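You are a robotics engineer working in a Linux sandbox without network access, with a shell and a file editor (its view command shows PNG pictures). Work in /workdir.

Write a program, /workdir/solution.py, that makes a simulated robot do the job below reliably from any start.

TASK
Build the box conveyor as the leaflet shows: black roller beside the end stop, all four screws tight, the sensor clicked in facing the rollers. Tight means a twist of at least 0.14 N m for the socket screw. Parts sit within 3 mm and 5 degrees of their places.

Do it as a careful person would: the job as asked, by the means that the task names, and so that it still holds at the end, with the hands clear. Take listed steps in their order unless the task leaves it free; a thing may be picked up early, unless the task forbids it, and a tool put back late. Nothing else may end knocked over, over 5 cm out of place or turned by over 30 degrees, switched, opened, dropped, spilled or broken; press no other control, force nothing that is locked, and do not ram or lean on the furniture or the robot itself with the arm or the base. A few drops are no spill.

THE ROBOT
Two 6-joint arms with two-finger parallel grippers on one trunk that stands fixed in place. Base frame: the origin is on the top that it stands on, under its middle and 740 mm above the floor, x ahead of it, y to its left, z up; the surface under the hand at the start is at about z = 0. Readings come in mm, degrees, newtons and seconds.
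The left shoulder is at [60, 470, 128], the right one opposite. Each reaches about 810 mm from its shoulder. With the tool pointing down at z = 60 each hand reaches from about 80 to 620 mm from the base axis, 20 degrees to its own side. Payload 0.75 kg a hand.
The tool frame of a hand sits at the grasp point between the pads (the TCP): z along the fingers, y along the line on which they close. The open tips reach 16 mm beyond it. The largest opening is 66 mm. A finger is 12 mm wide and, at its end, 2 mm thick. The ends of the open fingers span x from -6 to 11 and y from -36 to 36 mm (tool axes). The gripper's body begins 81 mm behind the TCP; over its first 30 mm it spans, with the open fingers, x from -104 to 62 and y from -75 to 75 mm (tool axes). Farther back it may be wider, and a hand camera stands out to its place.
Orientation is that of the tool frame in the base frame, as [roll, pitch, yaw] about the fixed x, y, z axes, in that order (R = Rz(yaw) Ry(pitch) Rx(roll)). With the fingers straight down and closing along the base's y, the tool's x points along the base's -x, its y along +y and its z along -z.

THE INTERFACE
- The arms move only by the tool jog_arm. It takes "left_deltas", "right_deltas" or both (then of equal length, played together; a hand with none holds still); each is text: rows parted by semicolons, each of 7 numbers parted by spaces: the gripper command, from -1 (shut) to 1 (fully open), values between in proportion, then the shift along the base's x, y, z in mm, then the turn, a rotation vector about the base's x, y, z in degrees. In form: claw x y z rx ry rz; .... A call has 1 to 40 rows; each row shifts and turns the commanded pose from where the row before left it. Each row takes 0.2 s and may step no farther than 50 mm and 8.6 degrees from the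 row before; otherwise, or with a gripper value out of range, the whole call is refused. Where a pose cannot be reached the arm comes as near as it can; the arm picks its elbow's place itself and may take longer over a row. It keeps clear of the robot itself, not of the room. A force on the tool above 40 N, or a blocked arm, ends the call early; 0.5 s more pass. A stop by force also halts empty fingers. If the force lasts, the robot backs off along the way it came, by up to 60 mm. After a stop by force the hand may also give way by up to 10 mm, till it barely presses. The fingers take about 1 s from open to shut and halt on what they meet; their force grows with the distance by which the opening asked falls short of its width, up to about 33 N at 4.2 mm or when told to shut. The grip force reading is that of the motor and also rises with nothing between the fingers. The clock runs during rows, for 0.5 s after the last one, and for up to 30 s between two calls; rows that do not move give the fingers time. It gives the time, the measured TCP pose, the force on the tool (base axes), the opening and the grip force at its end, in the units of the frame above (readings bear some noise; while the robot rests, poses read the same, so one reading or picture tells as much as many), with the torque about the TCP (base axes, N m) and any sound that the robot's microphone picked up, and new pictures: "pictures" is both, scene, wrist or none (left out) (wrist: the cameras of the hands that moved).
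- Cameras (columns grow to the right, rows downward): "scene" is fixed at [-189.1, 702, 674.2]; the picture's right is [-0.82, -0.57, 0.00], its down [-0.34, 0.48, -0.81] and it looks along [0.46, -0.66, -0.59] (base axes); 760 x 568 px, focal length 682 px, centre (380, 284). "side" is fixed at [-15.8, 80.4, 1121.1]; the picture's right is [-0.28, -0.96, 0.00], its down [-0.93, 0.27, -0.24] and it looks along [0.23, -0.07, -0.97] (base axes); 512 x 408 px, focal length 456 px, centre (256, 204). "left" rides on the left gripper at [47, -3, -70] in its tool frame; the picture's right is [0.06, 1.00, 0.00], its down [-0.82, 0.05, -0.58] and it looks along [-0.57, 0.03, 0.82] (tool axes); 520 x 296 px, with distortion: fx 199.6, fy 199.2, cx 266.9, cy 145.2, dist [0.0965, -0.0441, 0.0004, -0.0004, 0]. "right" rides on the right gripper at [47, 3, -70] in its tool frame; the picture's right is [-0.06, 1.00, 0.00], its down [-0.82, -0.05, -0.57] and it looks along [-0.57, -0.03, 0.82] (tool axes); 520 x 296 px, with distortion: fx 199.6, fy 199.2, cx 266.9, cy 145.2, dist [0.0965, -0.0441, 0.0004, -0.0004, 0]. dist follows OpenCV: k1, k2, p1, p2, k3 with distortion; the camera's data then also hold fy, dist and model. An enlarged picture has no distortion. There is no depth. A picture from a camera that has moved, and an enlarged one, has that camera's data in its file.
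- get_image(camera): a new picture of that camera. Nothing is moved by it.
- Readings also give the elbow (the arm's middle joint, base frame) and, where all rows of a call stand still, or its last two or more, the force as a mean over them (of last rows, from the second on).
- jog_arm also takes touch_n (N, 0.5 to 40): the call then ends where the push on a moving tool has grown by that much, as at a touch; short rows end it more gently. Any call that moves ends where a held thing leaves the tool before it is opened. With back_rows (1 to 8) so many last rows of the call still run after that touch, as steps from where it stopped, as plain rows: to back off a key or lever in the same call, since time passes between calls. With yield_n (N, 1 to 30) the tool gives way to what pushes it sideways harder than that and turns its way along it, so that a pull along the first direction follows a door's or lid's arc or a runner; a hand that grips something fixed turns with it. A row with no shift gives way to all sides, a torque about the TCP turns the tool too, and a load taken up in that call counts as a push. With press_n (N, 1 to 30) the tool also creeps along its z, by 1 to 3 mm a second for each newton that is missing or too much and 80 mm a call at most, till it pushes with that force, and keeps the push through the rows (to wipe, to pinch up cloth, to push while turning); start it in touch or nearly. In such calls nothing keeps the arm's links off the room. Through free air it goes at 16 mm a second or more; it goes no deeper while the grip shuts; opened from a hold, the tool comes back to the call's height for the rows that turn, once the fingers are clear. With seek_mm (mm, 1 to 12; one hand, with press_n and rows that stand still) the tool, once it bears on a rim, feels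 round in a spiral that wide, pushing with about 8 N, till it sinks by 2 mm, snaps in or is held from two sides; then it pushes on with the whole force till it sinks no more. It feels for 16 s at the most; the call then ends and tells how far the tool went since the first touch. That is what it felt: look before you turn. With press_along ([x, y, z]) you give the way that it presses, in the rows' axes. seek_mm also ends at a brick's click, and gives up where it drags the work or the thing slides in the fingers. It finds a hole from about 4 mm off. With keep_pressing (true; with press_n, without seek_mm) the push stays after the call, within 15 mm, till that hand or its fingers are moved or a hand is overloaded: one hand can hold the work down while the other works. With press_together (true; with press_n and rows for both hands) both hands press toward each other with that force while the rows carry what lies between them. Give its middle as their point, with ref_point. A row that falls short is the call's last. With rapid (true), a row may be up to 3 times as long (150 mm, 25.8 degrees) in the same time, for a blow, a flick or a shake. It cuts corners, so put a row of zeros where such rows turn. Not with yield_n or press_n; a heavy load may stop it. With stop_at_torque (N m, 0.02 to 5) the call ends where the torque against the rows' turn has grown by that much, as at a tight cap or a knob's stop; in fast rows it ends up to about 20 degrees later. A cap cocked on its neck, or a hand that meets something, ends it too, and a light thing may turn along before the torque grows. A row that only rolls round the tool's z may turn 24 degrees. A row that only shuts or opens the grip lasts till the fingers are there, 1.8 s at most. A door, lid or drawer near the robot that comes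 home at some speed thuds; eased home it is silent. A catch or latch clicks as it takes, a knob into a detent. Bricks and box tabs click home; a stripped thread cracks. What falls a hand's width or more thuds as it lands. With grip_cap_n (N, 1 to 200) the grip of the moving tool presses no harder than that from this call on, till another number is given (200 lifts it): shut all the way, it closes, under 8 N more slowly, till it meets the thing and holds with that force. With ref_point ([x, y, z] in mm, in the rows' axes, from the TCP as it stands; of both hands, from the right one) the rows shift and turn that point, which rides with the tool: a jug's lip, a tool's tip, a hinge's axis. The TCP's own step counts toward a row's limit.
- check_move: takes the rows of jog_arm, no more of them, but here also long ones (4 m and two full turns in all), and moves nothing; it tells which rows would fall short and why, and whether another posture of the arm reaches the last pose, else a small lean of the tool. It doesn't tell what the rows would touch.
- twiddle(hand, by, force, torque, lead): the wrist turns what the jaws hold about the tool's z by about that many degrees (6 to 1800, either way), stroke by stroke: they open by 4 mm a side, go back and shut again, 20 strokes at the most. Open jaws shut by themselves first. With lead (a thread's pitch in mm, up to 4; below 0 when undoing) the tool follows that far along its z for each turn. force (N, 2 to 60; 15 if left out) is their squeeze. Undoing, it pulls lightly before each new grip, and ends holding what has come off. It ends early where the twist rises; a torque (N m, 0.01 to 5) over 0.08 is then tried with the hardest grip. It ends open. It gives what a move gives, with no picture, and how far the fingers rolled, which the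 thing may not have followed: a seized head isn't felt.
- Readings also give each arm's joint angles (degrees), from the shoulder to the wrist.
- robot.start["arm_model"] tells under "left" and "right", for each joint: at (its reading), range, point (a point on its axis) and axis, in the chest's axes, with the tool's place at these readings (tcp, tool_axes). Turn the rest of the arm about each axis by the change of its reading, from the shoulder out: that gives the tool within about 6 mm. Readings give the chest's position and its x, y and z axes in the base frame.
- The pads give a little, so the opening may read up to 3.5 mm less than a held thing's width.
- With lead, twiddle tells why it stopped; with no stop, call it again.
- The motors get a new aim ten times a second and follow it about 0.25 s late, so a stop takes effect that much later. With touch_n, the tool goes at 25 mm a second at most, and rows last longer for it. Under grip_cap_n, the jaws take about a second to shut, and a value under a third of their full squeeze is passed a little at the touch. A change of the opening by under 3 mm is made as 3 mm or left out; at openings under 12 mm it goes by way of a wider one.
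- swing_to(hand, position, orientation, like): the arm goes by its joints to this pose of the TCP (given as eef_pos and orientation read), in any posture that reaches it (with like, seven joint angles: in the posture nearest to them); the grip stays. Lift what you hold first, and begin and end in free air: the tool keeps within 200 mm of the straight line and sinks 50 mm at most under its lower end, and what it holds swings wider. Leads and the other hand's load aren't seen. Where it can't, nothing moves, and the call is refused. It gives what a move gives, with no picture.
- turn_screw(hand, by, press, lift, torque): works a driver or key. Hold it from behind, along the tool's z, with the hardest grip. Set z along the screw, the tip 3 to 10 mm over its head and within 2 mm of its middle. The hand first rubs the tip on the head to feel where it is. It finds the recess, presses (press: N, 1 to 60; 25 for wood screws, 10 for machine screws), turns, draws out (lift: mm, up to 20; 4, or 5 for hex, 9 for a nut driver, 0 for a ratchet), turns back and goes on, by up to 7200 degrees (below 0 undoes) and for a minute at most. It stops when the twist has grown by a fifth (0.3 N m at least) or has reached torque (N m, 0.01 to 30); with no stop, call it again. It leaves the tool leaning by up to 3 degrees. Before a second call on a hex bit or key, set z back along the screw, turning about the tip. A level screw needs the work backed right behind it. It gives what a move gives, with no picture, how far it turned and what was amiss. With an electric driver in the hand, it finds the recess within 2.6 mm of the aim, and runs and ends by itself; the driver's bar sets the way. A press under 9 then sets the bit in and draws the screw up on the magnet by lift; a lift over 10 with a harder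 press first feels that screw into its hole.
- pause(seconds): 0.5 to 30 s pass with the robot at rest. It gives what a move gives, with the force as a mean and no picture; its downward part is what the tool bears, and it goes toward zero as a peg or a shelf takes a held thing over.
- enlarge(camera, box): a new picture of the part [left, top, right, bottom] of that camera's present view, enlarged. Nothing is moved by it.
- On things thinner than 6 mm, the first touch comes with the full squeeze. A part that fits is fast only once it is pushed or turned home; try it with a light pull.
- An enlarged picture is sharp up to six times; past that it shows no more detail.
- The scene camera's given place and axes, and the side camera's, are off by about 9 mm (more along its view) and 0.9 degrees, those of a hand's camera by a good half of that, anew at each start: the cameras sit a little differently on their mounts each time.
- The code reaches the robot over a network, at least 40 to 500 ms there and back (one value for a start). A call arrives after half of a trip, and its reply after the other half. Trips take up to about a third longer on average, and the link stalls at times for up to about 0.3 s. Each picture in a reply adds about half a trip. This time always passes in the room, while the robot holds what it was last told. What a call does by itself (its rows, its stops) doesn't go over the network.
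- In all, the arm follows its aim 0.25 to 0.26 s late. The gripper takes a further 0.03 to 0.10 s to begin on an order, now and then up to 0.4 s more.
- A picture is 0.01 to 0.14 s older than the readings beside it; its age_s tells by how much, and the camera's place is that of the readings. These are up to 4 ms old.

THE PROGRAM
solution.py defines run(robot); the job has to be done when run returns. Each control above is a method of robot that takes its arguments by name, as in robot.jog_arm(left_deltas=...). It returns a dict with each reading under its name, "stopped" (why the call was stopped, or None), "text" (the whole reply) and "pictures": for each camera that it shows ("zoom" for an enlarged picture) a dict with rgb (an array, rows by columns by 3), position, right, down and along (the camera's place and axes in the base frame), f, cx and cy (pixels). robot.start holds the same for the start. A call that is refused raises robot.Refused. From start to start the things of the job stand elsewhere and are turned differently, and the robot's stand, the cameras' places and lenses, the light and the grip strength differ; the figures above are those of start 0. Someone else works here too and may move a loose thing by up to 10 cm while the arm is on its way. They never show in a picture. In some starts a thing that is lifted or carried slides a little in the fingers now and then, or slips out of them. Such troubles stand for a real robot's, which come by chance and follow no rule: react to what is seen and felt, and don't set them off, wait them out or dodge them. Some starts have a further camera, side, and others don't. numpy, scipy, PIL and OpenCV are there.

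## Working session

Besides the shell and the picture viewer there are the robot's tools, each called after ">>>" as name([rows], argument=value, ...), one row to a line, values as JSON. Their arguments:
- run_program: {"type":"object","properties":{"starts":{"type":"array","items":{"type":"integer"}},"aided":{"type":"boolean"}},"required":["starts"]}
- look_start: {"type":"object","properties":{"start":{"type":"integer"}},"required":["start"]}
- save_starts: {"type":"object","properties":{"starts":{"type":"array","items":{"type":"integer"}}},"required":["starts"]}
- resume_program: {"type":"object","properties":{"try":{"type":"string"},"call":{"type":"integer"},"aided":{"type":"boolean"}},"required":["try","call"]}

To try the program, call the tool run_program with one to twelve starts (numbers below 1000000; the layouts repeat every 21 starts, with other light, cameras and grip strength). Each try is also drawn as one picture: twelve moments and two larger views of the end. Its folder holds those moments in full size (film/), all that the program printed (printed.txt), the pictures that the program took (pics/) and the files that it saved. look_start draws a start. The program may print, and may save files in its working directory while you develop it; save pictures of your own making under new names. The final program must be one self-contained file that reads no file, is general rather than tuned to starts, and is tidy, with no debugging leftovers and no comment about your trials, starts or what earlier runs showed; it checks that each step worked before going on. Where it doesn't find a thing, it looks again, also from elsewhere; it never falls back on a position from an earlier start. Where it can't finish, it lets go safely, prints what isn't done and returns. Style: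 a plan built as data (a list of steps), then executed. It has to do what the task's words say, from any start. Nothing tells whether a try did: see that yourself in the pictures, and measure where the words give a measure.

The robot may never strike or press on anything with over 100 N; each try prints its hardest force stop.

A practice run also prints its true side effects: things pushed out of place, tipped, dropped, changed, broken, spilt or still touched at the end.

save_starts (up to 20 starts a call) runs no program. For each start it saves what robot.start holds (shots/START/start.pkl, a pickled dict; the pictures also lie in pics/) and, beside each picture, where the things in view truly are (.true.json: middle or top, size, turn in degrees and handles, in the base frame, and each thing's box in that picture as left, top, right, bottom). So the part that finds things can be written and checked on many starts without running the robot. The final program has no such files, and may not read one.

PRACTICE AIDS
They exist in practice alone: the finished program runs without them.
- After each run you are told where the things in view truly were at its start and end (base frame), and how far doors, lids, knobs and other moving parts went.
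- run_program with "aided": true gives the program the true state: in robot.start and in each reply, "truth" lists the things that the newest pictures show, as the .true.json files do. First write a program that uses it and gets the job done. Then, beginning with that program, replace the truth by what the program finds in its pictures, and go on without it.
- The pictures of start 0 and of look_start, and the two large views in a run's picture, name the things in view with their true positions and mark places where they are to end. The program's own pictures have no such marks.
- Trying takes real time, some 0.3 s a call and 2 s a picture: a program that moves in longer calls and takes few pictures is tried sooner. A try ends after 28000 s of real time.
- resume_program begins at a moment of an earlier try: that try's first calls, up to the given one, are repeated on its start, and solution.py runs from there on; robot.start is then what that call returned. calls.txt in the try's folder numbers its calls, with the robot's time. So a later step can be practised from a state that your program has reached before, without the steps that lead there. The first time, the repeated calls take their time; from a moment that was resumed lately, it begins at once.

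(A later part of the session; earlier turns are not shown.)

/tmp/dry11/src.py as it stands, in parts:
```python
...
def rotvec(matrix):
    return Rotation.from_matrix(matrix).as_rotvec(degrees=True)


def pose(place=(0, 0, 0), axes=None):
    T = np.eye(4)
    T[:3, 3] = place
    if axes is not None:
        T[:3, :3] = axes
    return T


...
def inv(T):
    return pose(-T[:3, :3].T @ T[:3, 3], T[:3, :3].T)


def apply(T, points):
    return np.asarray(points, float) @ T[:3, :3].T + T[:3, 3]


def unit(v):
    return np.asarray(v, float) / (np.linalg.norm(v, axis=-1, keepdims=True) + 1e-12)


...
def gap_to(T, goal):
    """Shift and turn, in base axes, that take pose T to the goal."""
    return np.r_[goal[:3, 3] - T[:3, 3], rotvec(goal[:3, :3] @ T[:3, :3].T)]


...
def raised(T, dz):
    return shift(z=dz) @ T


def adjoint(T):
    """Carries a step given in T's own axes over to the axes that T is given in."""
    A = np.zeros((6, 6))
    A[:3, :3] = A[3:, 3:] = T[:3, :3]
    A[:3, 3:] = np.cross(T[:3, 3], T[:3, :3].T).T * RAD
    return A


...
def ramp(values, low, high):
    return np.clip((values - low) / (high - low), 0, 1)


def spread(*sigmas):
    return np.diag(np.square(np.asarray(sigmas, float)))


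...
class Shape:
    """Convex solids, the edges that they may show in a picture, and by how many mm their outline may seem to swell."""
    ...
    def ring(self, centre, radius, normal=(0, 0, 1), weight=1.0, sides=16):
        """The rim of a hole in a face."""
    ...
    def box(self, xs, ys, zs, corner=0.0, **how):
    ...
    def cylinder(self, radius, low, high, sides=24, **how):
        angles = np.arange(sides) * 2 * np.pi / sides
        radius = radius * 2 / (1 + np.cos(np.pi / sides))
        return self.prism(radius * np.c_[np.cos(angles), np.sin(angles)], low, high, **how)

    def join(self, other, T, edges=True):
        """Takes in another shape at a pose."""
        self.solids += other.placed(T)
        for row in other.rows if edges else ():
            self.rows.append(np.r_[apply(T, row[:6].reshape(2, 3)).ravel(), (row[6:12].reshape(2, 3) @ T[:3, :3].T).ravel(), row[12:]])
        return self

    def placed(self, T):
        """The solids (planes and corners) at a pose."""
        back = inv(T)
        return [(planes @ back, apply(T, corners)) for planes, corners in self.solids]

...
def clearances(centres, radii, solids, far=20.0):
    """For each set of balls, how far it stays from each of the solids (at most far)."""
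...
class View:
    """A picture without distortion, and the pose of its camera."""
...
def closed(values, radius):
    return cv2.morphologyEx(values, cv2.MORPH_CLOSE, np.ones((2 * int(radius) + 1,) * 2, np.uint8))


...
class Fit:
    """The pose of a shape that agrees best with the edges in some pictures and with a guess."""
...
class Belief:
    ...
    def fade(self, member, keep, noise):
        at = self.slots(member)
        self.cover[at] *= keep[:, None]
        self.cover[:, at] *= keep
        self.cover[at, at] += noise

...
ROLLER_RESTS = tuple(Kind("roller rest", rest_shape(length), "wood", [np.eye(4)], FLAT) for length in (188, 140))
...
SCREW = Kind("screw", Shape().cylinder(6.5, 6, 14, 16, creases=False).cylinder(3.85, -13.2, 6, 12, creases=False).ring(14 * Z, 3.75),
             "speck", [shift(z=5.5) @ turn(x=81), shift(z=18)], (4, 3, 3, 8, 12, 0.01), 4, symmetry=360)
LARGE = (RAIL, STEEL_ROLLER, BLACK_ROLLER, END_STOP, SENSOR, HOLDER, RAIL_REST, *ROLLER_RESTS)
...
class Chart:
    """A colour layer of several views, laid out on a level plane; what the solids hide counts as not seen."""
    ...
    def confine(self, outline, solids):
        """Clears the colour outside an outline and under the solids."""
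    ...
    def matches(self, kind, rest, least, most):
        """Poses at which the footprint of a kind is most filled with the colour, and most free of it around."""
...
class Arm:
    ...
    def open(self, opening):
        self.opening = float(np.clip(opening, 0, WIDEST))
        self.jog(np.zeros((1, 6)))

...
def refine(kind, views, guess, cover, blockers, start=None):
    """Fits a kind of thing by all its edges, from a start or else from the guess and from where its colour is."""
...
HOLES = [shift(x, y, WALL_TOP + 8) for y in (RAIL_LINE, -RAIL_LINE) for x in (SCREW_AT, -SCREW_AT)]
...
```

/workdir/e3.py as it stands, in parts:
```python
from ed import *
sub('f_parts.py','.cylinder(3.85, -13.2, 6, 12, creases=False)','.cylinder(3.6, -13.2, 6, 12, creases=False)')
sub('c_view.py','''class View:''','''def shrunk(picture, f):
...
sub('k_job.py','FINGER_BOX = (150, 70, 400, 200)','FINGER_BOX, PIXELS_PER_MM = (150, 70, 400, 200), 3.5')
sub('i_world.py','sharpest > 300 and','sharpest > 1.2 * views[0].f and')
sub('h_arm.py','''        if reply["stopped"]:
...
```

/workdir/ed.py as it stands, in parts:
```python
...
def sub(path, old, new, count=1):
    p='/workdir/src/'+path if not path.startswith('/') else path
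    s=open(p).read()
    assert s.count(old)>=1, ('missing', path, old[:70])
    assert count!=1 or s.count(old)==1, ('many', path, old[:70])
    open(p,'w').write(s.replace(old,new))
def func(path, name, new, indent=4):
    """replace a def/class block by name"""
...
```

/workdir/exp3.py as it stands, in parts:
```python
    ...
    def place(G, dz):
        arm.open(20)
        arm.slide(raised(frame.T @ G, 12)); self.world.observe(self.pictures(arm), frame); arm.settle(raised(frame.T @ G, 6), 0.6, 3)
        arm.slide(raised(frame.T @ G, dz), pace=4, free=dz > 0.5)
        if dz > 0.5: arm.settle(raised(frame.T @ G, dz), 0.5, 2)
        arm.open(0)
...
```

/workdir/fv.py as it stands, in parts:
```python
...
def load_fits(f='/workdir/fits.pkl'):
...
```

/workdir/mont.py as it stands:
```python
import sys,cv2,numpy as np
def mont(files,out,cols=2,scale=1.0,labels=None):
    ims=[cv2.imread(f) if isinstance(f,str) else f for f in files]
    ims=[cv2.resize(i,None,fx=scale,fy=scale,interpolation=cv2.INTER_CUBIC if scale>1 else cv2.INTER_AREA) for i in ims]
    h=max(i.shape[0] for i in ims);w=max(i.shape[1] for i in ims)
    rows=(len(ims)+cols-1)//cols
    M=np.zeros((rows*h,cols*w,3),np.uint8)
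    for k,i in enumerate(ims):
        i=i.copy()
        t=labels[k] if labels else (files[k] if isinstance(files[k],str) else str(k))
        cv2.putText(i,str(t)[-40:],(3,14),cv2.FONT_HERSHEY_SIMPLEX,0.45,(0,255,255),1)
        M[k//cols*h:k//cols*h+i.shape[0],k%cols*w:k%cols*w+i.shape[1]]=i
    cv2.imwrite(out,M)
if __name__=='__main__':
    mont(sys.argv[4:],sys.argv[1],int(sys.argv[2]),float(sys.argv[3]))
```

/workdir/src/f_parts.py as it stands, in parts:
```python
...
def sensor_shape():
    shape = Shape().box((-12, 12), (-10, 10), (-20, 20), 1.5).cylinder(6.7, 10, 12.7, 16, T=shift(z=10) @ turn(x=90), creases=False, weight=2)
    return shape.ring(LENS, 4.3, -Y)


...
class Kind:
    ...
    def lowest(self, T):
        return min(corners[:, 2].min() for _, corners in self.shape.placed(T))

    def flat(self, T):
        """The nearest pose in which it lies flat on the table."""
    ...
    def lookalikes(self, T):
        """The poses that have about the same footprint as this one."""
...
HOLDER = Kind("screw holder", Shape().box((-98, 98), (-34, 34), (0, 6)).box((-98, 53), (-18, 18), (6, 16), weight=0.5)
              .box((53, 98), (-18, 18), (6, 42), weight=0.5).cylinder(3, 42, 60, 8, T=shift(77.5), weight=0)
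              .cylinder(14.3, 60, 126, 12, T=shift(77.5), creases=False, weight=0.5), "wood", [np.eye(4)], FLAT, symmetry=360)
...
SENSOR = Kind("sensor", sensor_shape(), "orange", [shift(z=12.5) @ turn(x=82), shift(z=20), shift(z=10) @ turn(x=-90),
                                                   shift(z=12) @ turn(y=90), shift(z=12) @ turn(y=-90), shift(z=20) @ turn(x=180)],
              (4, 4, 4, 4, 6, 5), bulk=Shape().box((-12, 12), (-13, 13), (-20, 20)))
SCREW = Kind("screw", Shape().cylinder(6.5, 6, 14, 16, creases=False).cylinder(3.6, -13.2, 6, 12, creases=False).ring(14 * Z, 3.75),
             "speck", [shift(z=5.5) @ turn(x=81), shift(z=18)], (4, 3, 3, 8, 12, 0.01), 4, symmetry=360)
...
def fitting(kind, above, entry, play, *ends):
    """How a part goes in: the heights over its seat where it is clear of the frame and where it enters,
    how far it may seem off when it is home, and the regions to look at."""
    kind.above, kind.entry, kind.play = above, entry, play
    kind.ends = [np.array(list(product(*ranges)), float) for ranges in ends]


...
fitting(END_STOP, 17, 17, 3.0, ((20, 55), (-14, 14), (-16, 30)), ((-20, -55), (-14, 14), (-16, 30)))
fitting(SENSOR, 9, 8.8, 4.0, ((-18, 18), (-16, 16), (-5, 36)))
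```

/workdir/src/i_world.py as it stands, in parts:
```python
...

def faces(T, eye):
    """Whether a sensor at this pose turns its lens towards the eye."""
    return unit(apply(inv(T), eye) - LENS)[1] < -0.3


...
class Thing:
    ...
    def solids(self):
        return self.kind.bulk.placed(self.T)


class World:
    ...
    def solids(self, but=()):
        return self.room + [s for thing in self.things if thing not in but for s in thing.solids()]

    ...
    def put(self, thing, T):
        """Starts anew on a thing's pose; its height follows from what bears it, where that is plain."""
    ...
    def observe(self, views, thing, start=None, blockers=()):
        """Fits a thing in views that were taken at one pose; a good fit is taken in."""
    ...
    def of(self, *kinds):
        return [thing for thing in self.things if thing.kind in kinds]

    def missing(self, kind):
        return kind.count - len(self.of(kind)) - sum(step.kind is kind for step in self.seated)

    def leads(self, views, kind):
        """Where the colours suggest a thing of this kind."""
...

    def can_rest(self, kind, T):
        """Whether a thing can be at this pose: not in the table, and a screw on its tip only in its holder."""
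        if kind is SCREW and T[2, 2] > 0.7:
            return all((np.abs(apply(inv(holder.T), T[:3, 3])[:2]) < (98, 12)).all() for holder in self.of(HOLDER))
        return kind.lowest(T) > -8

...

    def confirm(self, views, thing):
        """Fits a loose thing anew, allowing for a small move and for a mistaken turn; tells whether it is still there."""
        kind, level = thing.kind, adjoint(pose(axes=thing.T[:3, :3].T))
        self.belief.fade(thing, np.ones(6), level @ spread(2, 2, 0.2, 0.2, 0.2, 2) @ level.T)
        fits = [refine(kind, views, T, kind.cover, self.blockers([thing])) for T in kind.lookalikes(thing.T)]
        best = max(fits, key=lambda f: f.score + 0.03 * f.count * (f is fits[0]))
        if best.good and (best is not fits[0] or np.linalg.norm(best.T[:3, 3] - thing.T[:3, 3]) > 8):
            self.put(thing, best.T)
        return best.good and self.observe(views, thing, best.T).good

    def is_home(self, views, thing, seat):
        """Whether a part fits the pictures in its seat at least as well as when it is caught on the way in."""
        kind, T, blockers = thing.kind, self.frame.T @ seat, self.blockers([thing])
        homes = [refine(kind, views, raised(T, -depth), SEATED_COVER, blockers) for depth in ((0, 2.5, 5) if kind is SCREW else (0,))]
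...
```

```bash
cd /workdir && cat > ihe.py <<'E'
from fv import *
import sys
def shrink(v,T):
    f=3.5*np.linalg.norm(T[:3,3]-v.T[:3,3])
    if v.f<300 or v.f<=f: return v
    k=f/v.f; rgb=cv2.resize(v.rgb,None,fx=k,fy=k,interpolation=cv2.INTER_AREA)
    w=View(dict(rgb=rgb,f=v.f*k,cx=(v.centre[0]+.5)*k,cy=(v.centre[1]+.5)*k),v.T); w.tool=v.tool
    w.blind=cv2.resize(v.blind.astype(np.uint8),rgb.shape[1::-1],interpolation=cv2.INTER_NEAREST)>0; return w
if __name__=='__main__':
  out=[]
  for f in sorted(glob.glob('ih/screw_*')):
    for o in load_fits(f):
        vs=[shrink(v,o['T']) for v in o['views']]
        out.append(dict(name=f[9:-4],call=o['call'],views=[dict(rgb=np.clip(v.rgb,0,255).astype(np.uint8),f=v.f,centre=v.centre,T=v.T,blind=v.blind,tool=v.tool) for v in vs],
            **{k:o[k] for k in ('kind','length','rows','solids','guess','cover','blockers','start','T','share','truth')}))
  pickle.dump(out,open('ihs.pkl','wb')); print(len(out))
E
python3 ihe.py; rm -r ih/*; cat > ih2.py <<'E'
from fv import *
F=load_fits('ihs.pkl')
def model(fuzz,head=6.5,top=14,ring=3.75,chamfer=0):
    s=Shape(fuzz).cylinder(head,6,top-chamfer,16,creases=False).cylinder(3.6,-13.2,6,12,creases=False).ring(top*Z,ring); return s
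M=[model(.12),model(.3),model(.3,6.35)]
rows=[]
for o in F:
    tool=o['views'][0].tool; hold=inv(o['guess'])@tool; eye=apply(inv(o['guess']),o['views'][0].T[:3,3])-10*Z
    ang=np.degrees(np.arccos(unit(eye)[2])); r=[]
    tr=min((np.array(t['centre']) for t in o['truth'] if t['name']=='socket screw'),key=lambda c:np.linalg.norm(c-o['guess'][:3,3]),default=np.zeros(3))
    for m in M:
        SCREW.shape=m; f=refine(SCREW,o['views'],o['guess'],o['cover'],o['blockers'],o['guess'])
        d=tool[:3,:3].T@(apply(f.T,10*Z)-apply(o['guess'],10*Z)); p=rotvec(tool[:3,:3].T@f.T[:3,:3]@o['guess'][:3,:3].T@tool[:3,:3])[1]
        r.append('%.2f %4.1f %4.1f p%3.0f z%4.1f'%(f.share,d[0],d[2],p,f.T[2,3]-tr[2]))
    rows.append((ang,o['name'],o['call'],'g z%4.1f'%(o['guess'][2,3]-tr[2]),' | '.join(r)))
for r in sorted(rows): print('%3.0f'%r[0],*r[1:])
E
python3 ih2.py
```

```text
103
 14 14_13 558 g z 0.7 0.86 -2.0  0.4 p  1 z-0.8 | 0.85 -2.1  0.3 p -0 z-0.7 | 0.86 -2.0  0.2 p -0 z-0.6
 14 14_13 555 g z 1.3 0.87 -2.1  0.6 p -0 z-0.5 | 0.87 -2.1  0.5 p -0 z-0.4 | 0.84 -1.9  0.3 p  0 z-0.1
 14 14_13 565 g z 0.7 0.88 -2.6  1.5 p 10 z-2.1 | 0.89 -2.5  1.1 p  9 z-1.7 | 0.88 -2.3  0.9 p  9 z-1.4
 20 9_15 975 g z 1.2 0.83 -1.5  0.5 p -3 z-0.3 | 0.83 -1.5  0.5 p -3 z-0.2 | 0.82 -1.4  0.3 p -3 z-0.0
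 20 9_15 968 g z 1.2 0.83 -1.3  1.2 p -1 z-0.6 | 0.83 -1.3  1.2 p -1 z-0.6 | 0.82 -1.2  1.0 p -1 z-0.4
 20 9_15 965 g z 2.5 0.85 -1.6  1.6 p -1 z 0.3 | 0.85 -1.6  1.5 p -1 z 0.3 | 0.84 -1.4  1.3 p -1 z 0.5
 21 4_15 771 g z-1.2 0.82  0.2 -0.6 p -1 z-0.7 | 0.83  0.1 -0.4 p -1 z-0.9 | 0.77  0.2 -0.5 p -1 z-0.8
 21 4_15 763 g z 0.4 0.83 -0.8  0.3 p -1 z-0.5 | 0.83 -0.9  0.5 p -1 z-0.7 | 0.80 -0.8  0.3 p -0 z-0.4
 21 4_15 760 g z 0.4 0.85 -0.9  0.1 p -1 z-0.3 | 0.85 -1.0  0.3 p -1 z-0.5 | 0.83 -0.9  0.1 p -1 z-0.3
 27 14_11 387 g z-0.2 0.71 -1.0 -0.5 p -5 z 0.3 | 0.76 -2.5  2.1 p -0 z-2.4 | 0.69 -0.1 -2.3 p-13 z 2.2
 27 14_11 380 g z 0.1 0.81 -0.9  1.8 p -2 z-1.8 | 0.81 -1.0  2.1 p -2 z-2.1 | 0.80 -0.9  1.8 p -3 z-1.8
 27 14_11 377 g z-0.2 0.84 -0.9  1.5 p -3 z-1.7 | 0.84 -1.2  2.0 p -3 z-2.2 | 0.81 -1.0  1.6 p -3 z-1.9
 28 4_11 432 g z 0.4 0.72  1.8 -4.3 p-11 z 4.8 | 0.70  0.9 -2.8 p-14 z 3.3 | 0.67  0.9 -2.9 p-14 z 3.5
 28 11_11 414 g z-0.2 0.79 -0.8  2.0 p  5 z-2.1 | 0.79 -1.0  2.5 p  5 z-2.6 | 0.75 -0.9  2.2 p  5 z-2.3
 28 4_11 425 g z 0.7 0.74 -1.3  1.9 p -1 z-1.2 | 0.74 -1.8  2.7 p -1 z-2.0 | 0.72 -1.5  2.1 p -1 z-1.4
 28 11_11 407 g z 0.7 0.78 -1.2  3.0 p -1 z-2.3 | 0.76 -1.7  3.7 p -1 z-3.1 | 0.74 -1.2  2.9 p -1 z-2.3
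 28 0_11 419 g z 0.1 0.83  0.2  0.9 p -0 z-0.7 | 0.83  0.1  1.2 p -0 z-1.1 | 0.82  0.3  0.8 p -0 z-0.7
 28 4_11 422 g z 0.7 0.77 -1.0  1.8 p -2 z-1.0 | 0.76 -1.3  2.2 p -2 z-1.5 | 0.75 -1.1  1.8 p -2 z-1.1
 28 3_11 558 g z-1.2 0.78 -1.6  1.4 p -2 z-2.6 | 0.77 -2.3  2.5 p -2 z-3.7 | 0.74 -2.1  2.2 p -2 z-3.4
 28 0_11 413 g z 0.9 0.81 -0.3  2.1 p -2 z-1.2 | 0.81 -0.6  2.5 p -2 z-1.6 | 0.78 -0.3  2.0 p -2 z-1.1
 28 11_11 404 g z 0.8 0.76 -1.0  2.8 p -2 z-2.1 | 0.76 -1.3  3.4 p -2 z-2.6 | 0.75 -0.8  2.5 p -2 z-1.7
 28 3_11 571 g z 0.0 0.74 -2.1  1.6 p -2 z-2.0 | 0.73 -2.7  2.7 p -2 z-3.2 | 0.71 -2.2  2.0 p -2 z-2.4
 28 3_11 568 g z-0.4 0.65  1.0 -3.9 p -8 z 3.6 | 0.63  0.5 -2.9 p -9 z 2.7 | 0.61  0.5 -3.2 p -9 z 3.0
 28 3_11 561 g z 0.6 0.78 -1.4  2.3 p -1 z-1.6 | 0.77 -1.6  2.8 p -1 z-2.1 | 0.74 -1.3  2.3 p -2 z-1.6
 28 3_11 574 g z-1.0 0.83  0.9  0.7 p -0 z-1.6 | 0.81  0.7  1.0 p -0 z-1.9 | 0.80  0.9  0.7 p -0 z-1.6
 28 0_11 410 g z 2.4 0.85 -0.0  2.6 p -2 z-0.2 | 0.84 -0.1  2.7 p -2 z-0.3 | 0.82  0.1  2.4 p -3 z 0.1
 28 16_11 420 g z 0.3 0.82 -0.9  0.7 p  4 z-0.4 | 0.81 -1.0  0.8 p  4 z-0.5 | 0.81 -0.8  0.4 p  4 z-0.1
 28 16_11 417 g z-0.7 0.84 -1.6  1.6 p -2 z-2.4 | 0.83 -2.0  2.3 p -2 z-3.0 | 0.80 -1.8  1.9 p -2 z-2.6
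 28 16_11 427 g z-0.7 0.73  0.5 -3.5 p-13 z 3.0 | 0.70 -0.4 -2.0 p-12 z 1.4 | 0.69 -2.4  4.6 p-11 z-5.4
 29 9_11 470 g z 0.7 0.80 -0.6  2.0 p -1 z-1.3 | 0.80 -0.7  2.2 p -1 z-1.5 | 0.79 -0.4  1.6 p -1 z-0.9
 29 9_11 477 g z 0.4 0.80  0.7  0.3 p  3 z 0.2 | 0.80  0.3  0.8 p  3 z-0.4 | 0.77  0.6  0.4 p  3 z 0.1
 29 9_11 467 g z 0.6 0.77 -0.8  3.2 p -1 z-2.6 | 0.77 -1.2  3.9 p -1 z-3.3 | 0.74 -1.0  3.6 p -1 z-3.0
 57 9_13 631 g z-1.9 0.82 -3.2  1.5 p  3 z-1.6 | 0.80 -4.0  2.9 p  3 z-2.4 | 0.79 -3.8  2.5 p  3 z-2.2
 60 0_13 553 g z 0.9 0.79 -1.4  1.6 p  2 z 0.2 | 0.78 -1.9  2.5 p  3 z-0.3 | 0.77 -1.6  2.1 p  2 z-0.1
 61 0_13 547 g z 1.9 0.76 -1.8  3.5 p -1 z-0.2 | 0.75 -2.5  4.7 p -1 z-1.0 | 0.74 -2.3  4.4 p -1 z-0.8
 61 9_13 638 g z-0.8 0.77  1.6 -1.4 p  3 z-0.5 | 0.74  1.6 -0.4 p  9 z-1.3 | 0.75  2.0 -0.8 p 10 z-1.0
 61 3_15 949 g z 2.5 0.78  0.2  3.5 p  6 z-0.6 | 0.78 -0.6  4.9 p  6 z-1.4 | 0.77 -0.5  4.8 p  6 z-1.4
 61 16_15 745 g z 2.0 0.81 -1.6  3.6 p -1 z-0.2 | 0.80 -2.0  4.4 p -1 z-0.7 | 0.79 -1.8  4.0 p -1 z-0.5
 61 16_15 755 g z 0.9 0.78 -1.0  0.6 p  2 z 0.9 | 0.78 -1.1  0.9 p  2 z 0.7 | 0.78 -0.7  0.1 p  2 z 1.2
 61 16_15 748 g z 2.2 0.79 -1.8  4.1 p -1 z-0.4 | 0.77 -2.3  5.0 p -1 z-0.9 | 0.76 -2.2  4.7 p -1 z-0.8
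 61 0_13 544 g z 1.8 0.79 -1.3  4.8 p -1 z-1.6 | 0.78 -1.8  5.8 p -1 z-2.1 | 0.76 -1.6  5.4 p -1 z-1.9
 66 14_15 814 g z-0.2 0.77 -1.2  2.6 p  2 z-1.4 | 0.74 -1.8  3.8 p  3 z-2.0 | 0.74 -1.7  3.5 p  3 z-1.9
 66 3_15 959 g z-3.4 0.73 -1.9  0.5 p  1 z-2.7 | 0.72 -2.6  1.9 p  2 z-3.3 | 0.73 -2.5  1.6 p  2 z-3.2
 66 14_15 824 g z-1.4 0.86 -0.2 -0.9 p  3 z-0.6 | 0.86 -0.4 -0.4 p  3 z-0.8 | 0.85 -0.2 -0.6 p  2 z-0.8
 66 14_15 827 g z-0.0 0.82 -0.8  1.5 p  4 z-0.6 | 0.80 -1.3  2.6 p  5 z-1.0 | 0.80 -1.2  2.3 p  4 z-0.9
 66 3_15 962 g z-3.0 0.71 -3.3  5.2 p  5 z-4.9 | 0.69 -3.9  6.5 p  6 z-5.5 | 0.69 -3.9  6.6 p  6 z-5.6
 66 9_17 1122 g z 2.1 0.80 -2.5  5.3 p -1 z-3.5 | 0.77 -3.4  6.9 p -2 z-5.1 | 0.78 -2.9  6.1 p -1 z-4.3
 66 9_17 1119 g z 0.6 0.79 -2.0  3.4 p -1 z-3.0 | 0.76 -2.8  4.8 p -2 z-4.5 | 0.76 -2.6  4.4 p -1 z-4.1
 67 11_15 879 g z 1.9 0.80 -2.7  5.0 p -2 z-3.5 | 0.77 -3.4  6.3 p -2 z-4.8 | 0.76 -3.2  6.0 p -2 z-4.5
 67 4_13 602 g z 0.5 0.75 -0.5  0.4 p  4 z 0.6 | 0.75  0.4 -0.7 p  9 z 0.9 | 0.77  0.6 -1.0 p  9 z 1.1
 67 4_13 595 g z 0.7 0.80 -1.5  2.9 p -1 z-0.6 | 0.76 -2.2  4.3 p -0 z-1.3 | 0.75 -2.1  4.0 p -1 z-1.2
 67 4_13 592 g z 1.1 0.81 -1.4  3.1 p -1 z-0.3 | 0.78 -2.1  4.6 p  0 z-1.0 | 0.76 -2.3  4.9 p -0 z-1.1
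 67 11_15 876 g z 0.2 0.80 -2.5  3.7 p -2 z-3.7 | 0.78 -3.1  4.9 p -3 z-4.8 | 0.77 -2.9  4.6 p -2 z-4.5
 67 11_15 916 g z-2.6 0.75 -1.9 -0.4 p  5 z-1.1 | 0.77 -2.7  0.7 p  8 z-1.4 | 0.81 -2.6  0.3 p  8 z-1.1
 67 11_15 906 g z 1.2 0.81  0.3  2.4 p  2 z-0.9 | 0.79 -0.3  3.7 p  2 z-1.5 | 0.78 -0.1  3.2 p  2 z-1.2
 67 11_13 650 g z-4.3 0.82 -1.2 -1.4 p  2 z-2.4 | 0.81 -1.8  0.1 p  2 z-3.2 | 0.80 -1.9  0.7 p  2 z-3.5
 67 0_15 686 g z 0.0 0.78  1.2 -1.3 p  8 z 0.3 | 0.77  1.1 -1.1 p  8 z 0.3 | 0.78  1.2 -1.4 p  7 z 0.4
 67 4_17 933 g z 0.1 0.85  0.8 -2.0 p -1 z 1.1 | 0.82 -0.1 -0.2 p  0 z 0.3 | 0.81  0.1 -0.5 p -0 z 0.4
 67 0_15 676 g z 0.3 0.80  0.7 -0.9 p  1 z 0.5 | 0.80  0.7 -1.0 p  1 z 0.6 | 0.79  0.8 -1.2 p  0 z 0.6
 67 4_17 936 g z-1.4 0.80 -0.5  1.6 p  2 z-2.3 | 0.75 -1.4  3.3 p  2 z-3.1 | 0.73 -1.2  2.9 p  3 z-2.9
 67 11_15 903 g z 1.1 0.82  1.3  0.1 p -0 z 0.2 | 0.81  1.0  0.7 p -0 z-0.1 | 0.81  1.1  0.5 p -1 z-0.0
 67 4_17 943 g z-0.7 0.79 -0.8  0.1 p  3 z-0.2 | 0.79 -1.1  0.7 p  4 z-0.5 | 0.79 -0.9  0.4 p  3 z-0.3
 67 0_15 679 g z 0.3 0.82  0.9 -0.7 p  0 z 0.2 | 0.81  0.7 -0.3 p  0 z 0.1 | 0.80  0.9 -0.6 p  0 z 0.2
 67 14_17 1036 g z-3.3 0.76  0.1 -0.7 p  1 z-2.8 | 0.70 -0.7  1.2 p  2 z-3.7 | 0.71 -0.6  1.0 p  2 z-3.6
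 68 14_17 1039 g z-2.6 0.72 -0.2  0.7 p  2 z-3.0 | 0.71 -0.7  2.0 p  3 z-3.5 | 0.70 -0.6  2.2 p  2 z-3.7
 68 11_13 653 g z-2.8 0.78 -0.7  1.9 p  5 z-3.7 | 0.79 -1.8  4.4 p  6 z-4.8 | 0.79 -2.3  5.7 p  7 z-5.4
 68 14_15 811 g z 0.2 0.68  0.9  1.5 p -5 z-1.4 | 0.53 -1.5  4.7 p -9 z-2.3 | 0.57 -1.1  4.5 p -6 z-2.5
 68 9_17 1160 g z-3.8 0.79 -2.1 -0.0 p  2 z-2.3 | 0.77 -2.7  1.4 p  3 z-2.7 | 0.78 -2.6  1.2 p  2 z-2.7
 68 9_17 1150 g z-4.9 0.75 -4.6  7.1 p  8 z-7.1 | 0.74 -5.1  8.0 p  8 z-7.5 | 0.73 -5.1  8.0 p  8 z-7.5
 68 9_17 1163 g z-4.5 0.76 -3.3  4.9 p 12 z-5.5 | 0.75 -3.8  5.8 p 12 z-5.9 | 0.75 -3.7  5.7 p 12 z-5.8
 68 11_13 640 g z-3.0 0.76  0.2 -0.0 p  5 z-3.1 | 0.73 -1.7  4.1 p  3 z-5.0 | 0.72 -1.6  3.9 p  3 z-4.9
 68 14_17 1023 g z 1.0 0.56 -0.9  4.1 p  9 z-1.5 | 0.53 -1.0  4.3 p  8 z-1.6 | 0.62  0.1  2.5 p  9 z-0.8
 68 14_17 1026 g z-2.7 0.74  0.6 -0.7 p  2 z-2.6 | 0.65 -0.8  3.5 p  4 z-4.7 | 0.64 -1.2  4.9 p  4 z-5.6
 68 11_13 637 g z 2.0 0.86  1.6  0.0 p  0 z 1.0 | 0.86  1.8 -0.4 p  0 z 1.2 | 0.86  1.9 -0.5 p -0 z 1.2
 68 3_15 946 g z-2.8 0.73 -1.0 -0.6 p -6 z-1.9 | 0.65 -3.5  4.0 p -1 z-4.3 | 0.64 -3.7  4.5 p -0 z-4.6
 69 16_13 590 g z 1.7 0.79 -0.8  2.1 p  3 z 0.6 | 0.79 -1.0  2.5 p  3 z 0.4 | 0.78 -0.9  2.1 p  2 z 0.6
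 69 16_13 579 g z 0.9 0.81 -1.4  3.9 p -1 z-1.1 | 0.78 -2.1  5.3 p  0 z-1.7 | 0.78 -1.9  4.9 p -0 z-1.6
 69 16_13 582 g z 0.6 0.81 -1.7  4.2 p -0 z-1.6 | 0.78 -2.4  5.6 p  0 z-2.3 | 0.78 -2.4  5.5 p  0 z-2.2
 69 3_15 936 g z-0.6 0.65 -2.2  4.6 p -1 z-3.3 | 0.63 -3.0  6.0 p  1 z-4.0 | 0.63 -3.2  6.3 p  1 z-4.2
 69 3_15 933 g z-0.2 0.74  0.7 -1.1 p -8 z 0.3 | 0.65 -1.1  2.1 p -5 z-1.1 | 0.64 -1.0  2.0 p -5 z-1.0
 69 9_17 1147 g z 2.3 0.61  0.8  0.5 p -2 z 1.4 | 0.62  0.3  1.6 p -1 z 0.9 | 0.63  0.1  1.9 p -1 z 0.8
 70 9_13 628 g z-0.3 0.65 -1.4  1.1 p  4 z-0.2 | 0.64 -2.2  2.0 p  6 z-0.3 | 0.65 -2.4  2.0 p  7 z-0.2
 72 0_17 823 g z-0.9 0.81 -1.9  2.6 p  6 z-1.0 | 0.79 -3.4  5.9 p  6 z-2.1 | 0.81 -2.2  3.5 p  7 z-1.4
 72 0_17 834 g z 0.1 0.80 -1.7  1.8 p  7 z 0.3 | 0.79 -1.4  1.1 p  6 z 0.5 | 0.81 -1.0  0.4 p  8 z 0.7
 72 0_17 826 g z 0.3 0.79 -1.3  3.3 p  3 z-0.3 | 0.79 -1.5  4.0 p  4 z-0.5 | 0.79 -1.7  4.5 p  4 z-0.6
 72 0_17 813 g z 0.3 0.81 -1.3  5.0 p  5 z-2.0 | 0.80 -1.8  6.5 p  6 z-2.6 | 0.79 -1.8  6.6 p  6 z-2.6
 75 16_17 902 g z-2.3 0.83 -3.0  1.4 p  5 z-1.0 | 0.81 -3.0  1.2 p  3 z-0.9 | 0.82 -3.0  1.2 p  3 z-0.9
 76 0_17 810 g z 4.6 0.53 -1.1 -1.4 p  6 z 6.4 | 0.54 -1.3 -1.0 p  6 z 6.3 | 0.53 -1.4 -0.8 p  6 z 6.2
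 76 3_11 609 g z 1.1 0.82  1.2  0.4 p -2 z-0.0 | 0.81  1.3  0.2 p -2 z 0.0 | 0.81  1.5 -0.2 p -2 z 0.1
 76 3_13 788 g z 1.0 0.81 -0.2  2.5 p  3 z-0.4 | 0.79  0.4  1.4 p  3 z-0.2 | 0.79  0.3  1.6 p  2 z-0.2
 77 3_13 781 g z 2.2 0.83 -0.2  3.5 p -0 z-0.1 | 0.83 -0.4  3.9 p -0 z-0.3 | 0.82 -0.3  3.7 p -1 z-0.2
 77 3_13 778 g z 3.3 0.84  1.3  1.0 p -3 z 1.7 | 0.84  1.3  1.1 p -3 z 1.7 | 0.83  1.4  0.8 p -3 z 1.8
 77 16_17 891 g z 4.2 0.84 -0.0  3.8 p  0 z 1.6 | 0.82 -0.4  4.6 p  1 z 1.4 | 0.83 -0.3  4.3 p  0 z 1.5
 77 16_17 894 g z 4.3 0.60 -0.3  2.5 p  3 z 2.8 | 0.61 -0.7  3.3 p  6 z 2.7 | 0.61 -0.9  3.3 p  7 z 2.8
 78 11_15 919 g z-0.1 0.79 -0.1  2.4 p  3 z-1.5 | 0.80 -1.0  4.7 p  6 z-2.3 | 0.80 -1.0  4.6 p  5 z-2.3
 86 4_17 911 g z-0.2 0.75 -1.6  4.1 p  1 z-4.2 | 0.73 -1.2  3.2 p  1 z-3.4 | 0.74 -0.7  2.3 p  1 z-2.5
 90 4_17 908 g z 2.8 0.83 -2.7  4.3 p -5 z-1.3 | 0.81 -2.4  3.8 p -5 z-0.8 | 0.84 -1.8  2.7 p -6 z 0.3
 91 11_13 608 g z 1.7 0.55 -2.8  4.1 p  7 z-2.4 | 0.58 -2.6  4.0 p  8 z-2.4 | 0.58 -2.8  4.1 p  8 z-2.5
 92 11_13 611 g z 3.7 0.87 -2.7  4.5 p -9 z-0.6 | 0.85 -2.4  3.9 p -8 z-0.0 | 0.86 -1.8  2.9 p -9 z 0.9
 96 14_15 782 g z-4.2 0.86 -0.1  1.1 p  0 z-5.3 | 0.86 -0.1  1.2 p  0 z-5.4 | 0.85  0.5 -0.8 p -5 z-4.2
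108 14_15 778 g z 0.4 0.82 -0.1 -0.5 p  2 z 1.3 | 0.79  0.2 -1.4 p  4 z 2.5 | 0.79  0.2 -1.5 p  4 z 2.5
108 14_17 997 g z-1.4 0.78 -0.3  1.9 p  0 z-3.2 | 0.84 -1.3  2.4 p-10 z-5.8 | 0.83 -1.4  2.7 p -9 z-6.0
108 14_17 1001 g z-0.8 0.83  0.9 -0.1 p  2 z-0.4 | 0.82  1.0 -0.4 p  3 z-0.0 | 0.83  1.0 -0.3 p  3 z-0.0
```

```bash
cd /workdir && cat > ih3.py <<'E'
from fv import *
F=load_fits('ihs.pkl'); print([t for t in F[0]['truth'] if t['name']=='socket screw'][:1])
def model(p,fuzz=0.02):
    head,top,low,shank,tip,ring=p
    return Shape(fuzz).cylinder(head,low,top,16,creases=False).cylinder(shank,tip,low,12,creases=False).ring(top*Z,ring)
G=[]
for o in F:
    tr=min((np.array(t['centre']) for t in o['truth'] if t['name']=='socket screw'),key=lambda c:np.linalg.norm(c-o['guess'][:3,3]),default=np.zeros(3))
    if abs(o['guess'][2,3]-tr[2])<1.5:
        u=unit(apply(inv(o['guess']),o['views'][0].T[:3,3])); c=spread(3,3,3,3,3,.01); c[:3,:3]-=np.outer(u,u)*8.99; o['c']=c; G.append(o)
G=G[::2]; print(len(G))
def ev(p):
    s=model(p); return np.mean([Fit(s,o['views'],o['guess'],o['c'],o['blockers'],'plain',(4,2.5,1.5,1.0)).share for o in G])
p=np.array([6.5,14,6,3.6,-13.2,3.75]); best=ev(p); print(best)
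for step in (0.3,0.15):
  for k in (0,1,3,4,5,2):
    for sg in (-1,1):
        moved_=False
        while True:
            q=p.copy(); q[k]+=sg*step; v=ev(q)
            if v<=best+0.0005: break
            p,best,moved_=q,v,True
        if moved_: break
  print(p,best)
E
time python3 ih3.py
```

```text
[{'name': 'socket screw', 'centre': [107.0, -245.0, 5.0], 'size': [13.0, 13.0, 28.0], 'yaw': -143.0, 'tilt': 81, 'foot_top_z': [-5.0, 16.0]}]
34
0.8062934269881255
[  6.5   14.     6.     3.9  -13.2    3.45] 0.8203199382136863
[  6.5   14.     6.     3.75 -13.2    3.45] 0.8230374578694796
real	0m27.383s
user	0m27.112s
sys	0m0.201s
```

```bash
cd /workdir && cat > ih2.py <<'E'
from fv import *
F=load_fits('ihs.pkl')
def model(fuzz,head=6.5,top=14,shank=3.6,tip=-13.2,ring=3.75):
    return Shape(fuzz).cylinder(head,6,top,16,creases=False).cylinder(shank,tip,6,12,creases=False).ring(top*Z,ring)
M={'old':model(.12),'new':model(.12,shank=3.75,ring=3.45),'ring3.3':model(.12,shank=3.75,ring=3.3),'f.05':model(.05,shank=3.75,ring=3.45),'short':model(.12,top=13.8,shank=3.75,tip=-12.8,ring=3.4),'short.05':model(.05,6.4,top=13.8,shank=3.7,tip=-12.8,ring=3.4)}
for name,m in M.items():
    rows=[]
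    for o in F:
        eye=apply(inv(o['guess']),o['views'][0].T[:3,3])-10*Z; ang=np.degrees(np.arccos(unit(eye)[2]))
        tr=min((np.array(t['centre']) for t in o['truth'] if t['name']=='socket screw'),key=lambda c:np.linalg.norm(c-o['guess'][:3,3]),default=np.zeros(3))
        SCREW.shape=m; f=refine(SCREW,o['views'],o['guess'],o['cover'],o['blockers'],o['guess'])
        rows.append((ang,f.share,f.T[2,3]-tr[2],o['guess'][2,3]-tr[2],-(apply(inv(o['guess'])@f.T,10*Z)-10*Z)@unit(eye)))
    R=np.array(rows); out=[]
    for a,b in ((0,40),(40,80),(80,120)):
        r=R[(R[:,0]>a)&(R[:,0]<b)]; out.append('sh %.2f z %4.1f+-%.1f (g %4.1f+-%.1f) depth %4.1f+-%.1f'%(r[:,1].mean(),r[:,2].mean(),r[:,2].std(),r[:,3].mean(),r[:,3].std(),r[:,4].mean(),r[:,4].std()))
    print('%8s'%name,' | '.join(out))
E
python3 ih2.py
```

```text
     old sh 0.80 z -0.7+-1.7 (g  0.4+-0.9) depth  1.1+-1.9 | sh 0.77 z -1.0+-2.0 (g -0.0+-2.2) depth  2.0+-2.3 | sh 0.79 z -2.0+-2.0 (g  0.3+-2.4) depth  2.6+-2.3
     new sh 0.81 z -0.1+-1.5 (g  0.4+-0.9) depth  0.4+-1.6 | sh 0.80 z -1.0+-2.0 (g -0.0+-2.2) depth  1.6+-2.3 | sh 0.77 z -1.5+-1.9 (g  0.3+-2.4) depth  2.0+-2.6
 ring3.3 sh 0.81 z  0.3+-1.6 (g  0.4+-0.9) depth  0.0+-1.8 | sh 0.81 z -0.9+-1.9 (g -0.0+-2.2) depth  1.5+-2.5 | sh 0.77 z -1.5+-1.9 (g  0.3+-2.4) depth  2.0+-2.6
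    f.05 sh 0.81 z  0.0+-1.3 (g  0.4+-0.9) depth  0.3+-1.5 | sh 0.81 z -0.6+-1.8 (g -0.0+-2.2) depth  0.9+-2.2 | sh 0.78 z -2.2+-2.1 (g  0.3+-2.4) depth  2.6+-2.8
   short sh 0.81 z  0.1+-1.7 (g  0.4+-0.9) depth  0.2+-1.8 | sh 0.81 z -0.6+-2.0 (g -0.0+-2.2) depth  0.9+-2.0 | sh 0.76 z -1.4+-2.3 (g  0.3+-2.4) depth  1.9+-2.9
short.05 sh 0.81 z  0.8+-1.2 (g  0.4+-0.9) depth -0.6+-1.3 | sh 0.81 z -0.2+-1.8 (g -0.0+-2.2) depth -0.1+-1.9 | sh 0.78 z -2.5+-2.2 (g  0.3+-2.4) depth  2.8+-2.6
```

```bash
cd /workdir && cp -r src src_bak_029 && cat ed.py && cat > e4.py <<'E'
from ed import *
# models
sub('f_parts.py','''Shape().cylinder(6.5, 6, 14, 16, creases=False).cylinder(3.6, -13.2, 6, 12, creases=False).ring(14 * Z, 3.75),''',
 '''Shape(0.07).cylinder(6.45, 6, 13.85, 16, creases=False).cylinder(3.7, -12.9, 6, 12, creases=False).ring(13.85 * Z, 3.4),''')
sub('f_parts.py','''Shape().box((-12, 12), (-10, 10), (-20, 20), 1.5).cylinder(6.7, 10, 12.7,''','''Shape().box((-11.9, 11.9), (-9.85, 9.85), (-19.8, 19.8), 1.5).cylinder(6.7, 9.85, 12.7,''')
sub('f_parts.py','fitting(SENSOR, 9, 8.8, 4.0','fitting(SENSOR, 9, 8.8, 3.3')
# confirm
sub('i_world.py','''def faces(T, eye):''','''def likeliest(kind, views, T, blockers):
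    """The best fit among the lookalikes of a pose; that pose is preferred a little, and so is one in which the thing lies flat."""
    fits = [refine(kind, views, guess, kind.cover, blockers) for guess in kind.lookalikes(T)]
    slants = [np.linalg.norm(gap_to(f.T, kind.flat(f.T))[3:]) * (kind is SENSOR and kind.lowest(f.T) < 6) for f in fits]
    return fits[np.argmax([f.score + f.count * (0.03 * (f is fits[0]) - 0.1 * ramp(slant, 3, 10)) for f, slant in zip(fits, slants)])]


def tumbled(kind, views, T, blockers):
    """The best pose for a small thing that may have turned any way at about this place."""
    cover = spread(6, 6, 6, 15, 15, 15)
    starts = [pose(T[:3, 3], axes) for axes in Rotation.random(100, 0).as_matrix()]
    rough = sorted((Fit(kind.shape, views[:1], start, cover, blockers, kind.layer, (7, 4, 2.5)) for start in starts), key=lambda f: -f.score)
    return max((refine(kind, views, f.T, cover, blockers) for f in rough[:10]), key=lambda f: f.score).T


def faces(T, eye):''')
func('i_world.py','confirm','''    def confirm(self, views, thing):
        """Fits a loose thing anew, allowing for a small move and for a mistaken turn; tells whether it is still there."""
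        kind, level, blockers = thing.kind, adjoint(pose(axes=thing.T[:3, :3].T)), self.blockers([thing])
        self.belief.fade(thing, np.ones(6), level @ spread(2, 2, 0.2, 0.2, 0.2, 2) @ level.T)
        best = likeliest(kind, views, thing.T, blockers)
        if (best.share < 0.7 or not best.good) and kind.length < 110:
            other = likeliest(kind, views, tumbled(kind, views, thing.T, blockers), blockers)
            if other.good and other.share > max(best.share * best.good + 0.04, 0.72) and self.can_rest(kind, other.T, [thing]):
                best = other
        if best.good and np.abs(gap_to(thing.T, best.T)).max() > 8:
            self.put(thing, best.T)
        return best.good and self.observe(views, thing, best.T).good
''',4)
func('i_world.py','can_rest','''    def can_rest(self, kind, T, but=()):
        """Whether a thing can be at this pose: not in the table, not in the air, and a screw on its tip only in a hole."""
        if kind is SCREW and T[2, 2] > 0.7:
            holes = [self.frame.T @ hole for hole in HOLES if not any(step.kind is SCREW and (step.seat - hole)[:2].any() == 0 for step in self.seated)]
            in_holder = all((np.abs(apply(inv(holder.T), T[:3, 3])[:2]) < (98, 12)).all() for holder in self.of(HOLDER))
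            return in_holder or any(np.linalg.norm(hole[:3, 3] - T[:3, 3]) < 15 for hole in holes)
        borne = clearances(apply(T, kind.spine)[None], kind.radius, self.solids(but)).min() < 5
        return kind.lowest(T) > -8 and (kind.lowest(T) < 18 or borne)
''',4)
E
python3 e4.py; grep -n "def can_rest" -A9 src/i_world.py | head -3
```

```text
import re
def sub(path, old, new, count=1):
    p='/workdir/src/'+path if not path.startswith('/') else path
    s=open(p).read()
    assert s.count(old)>=1, ('missing', path, old[:70])
    assert count!=1 or s.count(old)==1, ('many', path, old[:70])
    open(p,'w').write(s.replace(old,new))
def func(path, name, new, indent=4):
    """replace a def/class block by name"""
    p='/workdir/src/'+path
    s=open(p).read(); pad=' '*indent
    m=re.search(r'^%s(def|class) %s\b.*\n((%s .*|)\n)*'%(pad,name,pad),s+'\n',re.M)
    assert m, name
    old=m.group(0).rstrip('\n')
    import textwrap
    new=textwrap.indent(textwrap.dedent(new),pad)
    open(p,'w').write(s.replace(old,new.strip('\n')))
206:    def can_rest(self, kind, T, but=()):
207-        """Whether a thing can be at this pose: not in the table, not in the air, and a screw on its tip only in a hole."""
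208-        if kind is SCREW and T[2, 2] > 0.7:
```

```bash
cd /workdir && cat > e5.py <<'E'
from ed import *
func('i_world.py','can_rest','''    def can_rest(self, kind, T, but=()):
        """Whether a thing can be at this pose: not in the table, not in the air, and a screw on its tip only in its holder."""
        if kind is SCREW and T[2, 2] > 0.7:
            return T[2, 3] < 30 and all((np.abs(apply(inv(holder.T), T[:3, 3])[:2]) < (98, 12)).all() for holder in self.of(HOLDER))
        borne = kind.lowest(T) < 18 or clearances(apply(T, kind.spine)[None], kind.radius, self.solids(but)).min() < 5
        return kind.lowest(T) > -8 and borne
''',4)
func('i_world.py','leads','''    def leads(self, views, kind, floors):
        """Where the colours suggest a thing of this kind, lying at one of these heights."""
        for rest in [raised(rest, floor) for floor in floors for rest in kind.rests[:1 if floor else 2]]:
            top = kind.bulk.placed(rest)[0][1][:, 2].max()
            level = top + 1 - 0.3 * (top - kind.lowest(rest))
            if kind in ROLLER_RESTS:
                chart = Chart(views, kind.layer, level + 6, 4, self.room + self.frame.solids())
                chart.values = closed(chart.values, 5)
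                chart.confine(self.top, [s for thing in self.things if thing.kind.layer == "wood" for s in thing.solids()])
            else:
                chart = Chart(views, kind.layer, level, 2 if kind.length < 60 else 4, self.solids())
            yield from chart.confine(self.top, self.room).matches(kind, rest, 0.2, self.missing(kind) + (12 if kind is SCREW else 3))
''',4)
E
python3 - <<'E'
exec(open('/workdir/dev.py').read())
for k in LARGE+(SCREW,):
    for rest in k.rests[:2]:
        top=k.bulk.placed(rest)[0][1][:,2].max(); print(k.name,'%.1f %.1f'%(0.7*top+1, top+1-0.3*(top-k.lowest(rest))),end=' | ')
E
```

```text
rail 15.7 17.8 | steel roller 24.1 25.6 | black roller 24.1 25.6 | end stop 23.4 23.4 | sensor 20.7 20.7 | sensor 29.0 29.1 | screw holder 5.2 5.2 | rail rest 3.8 3.8 | roller rest 5.2 5.2 | roller rest 5.2 5.2 | screw 10.9 10.8 | screw 23.3 24.8 | 
```

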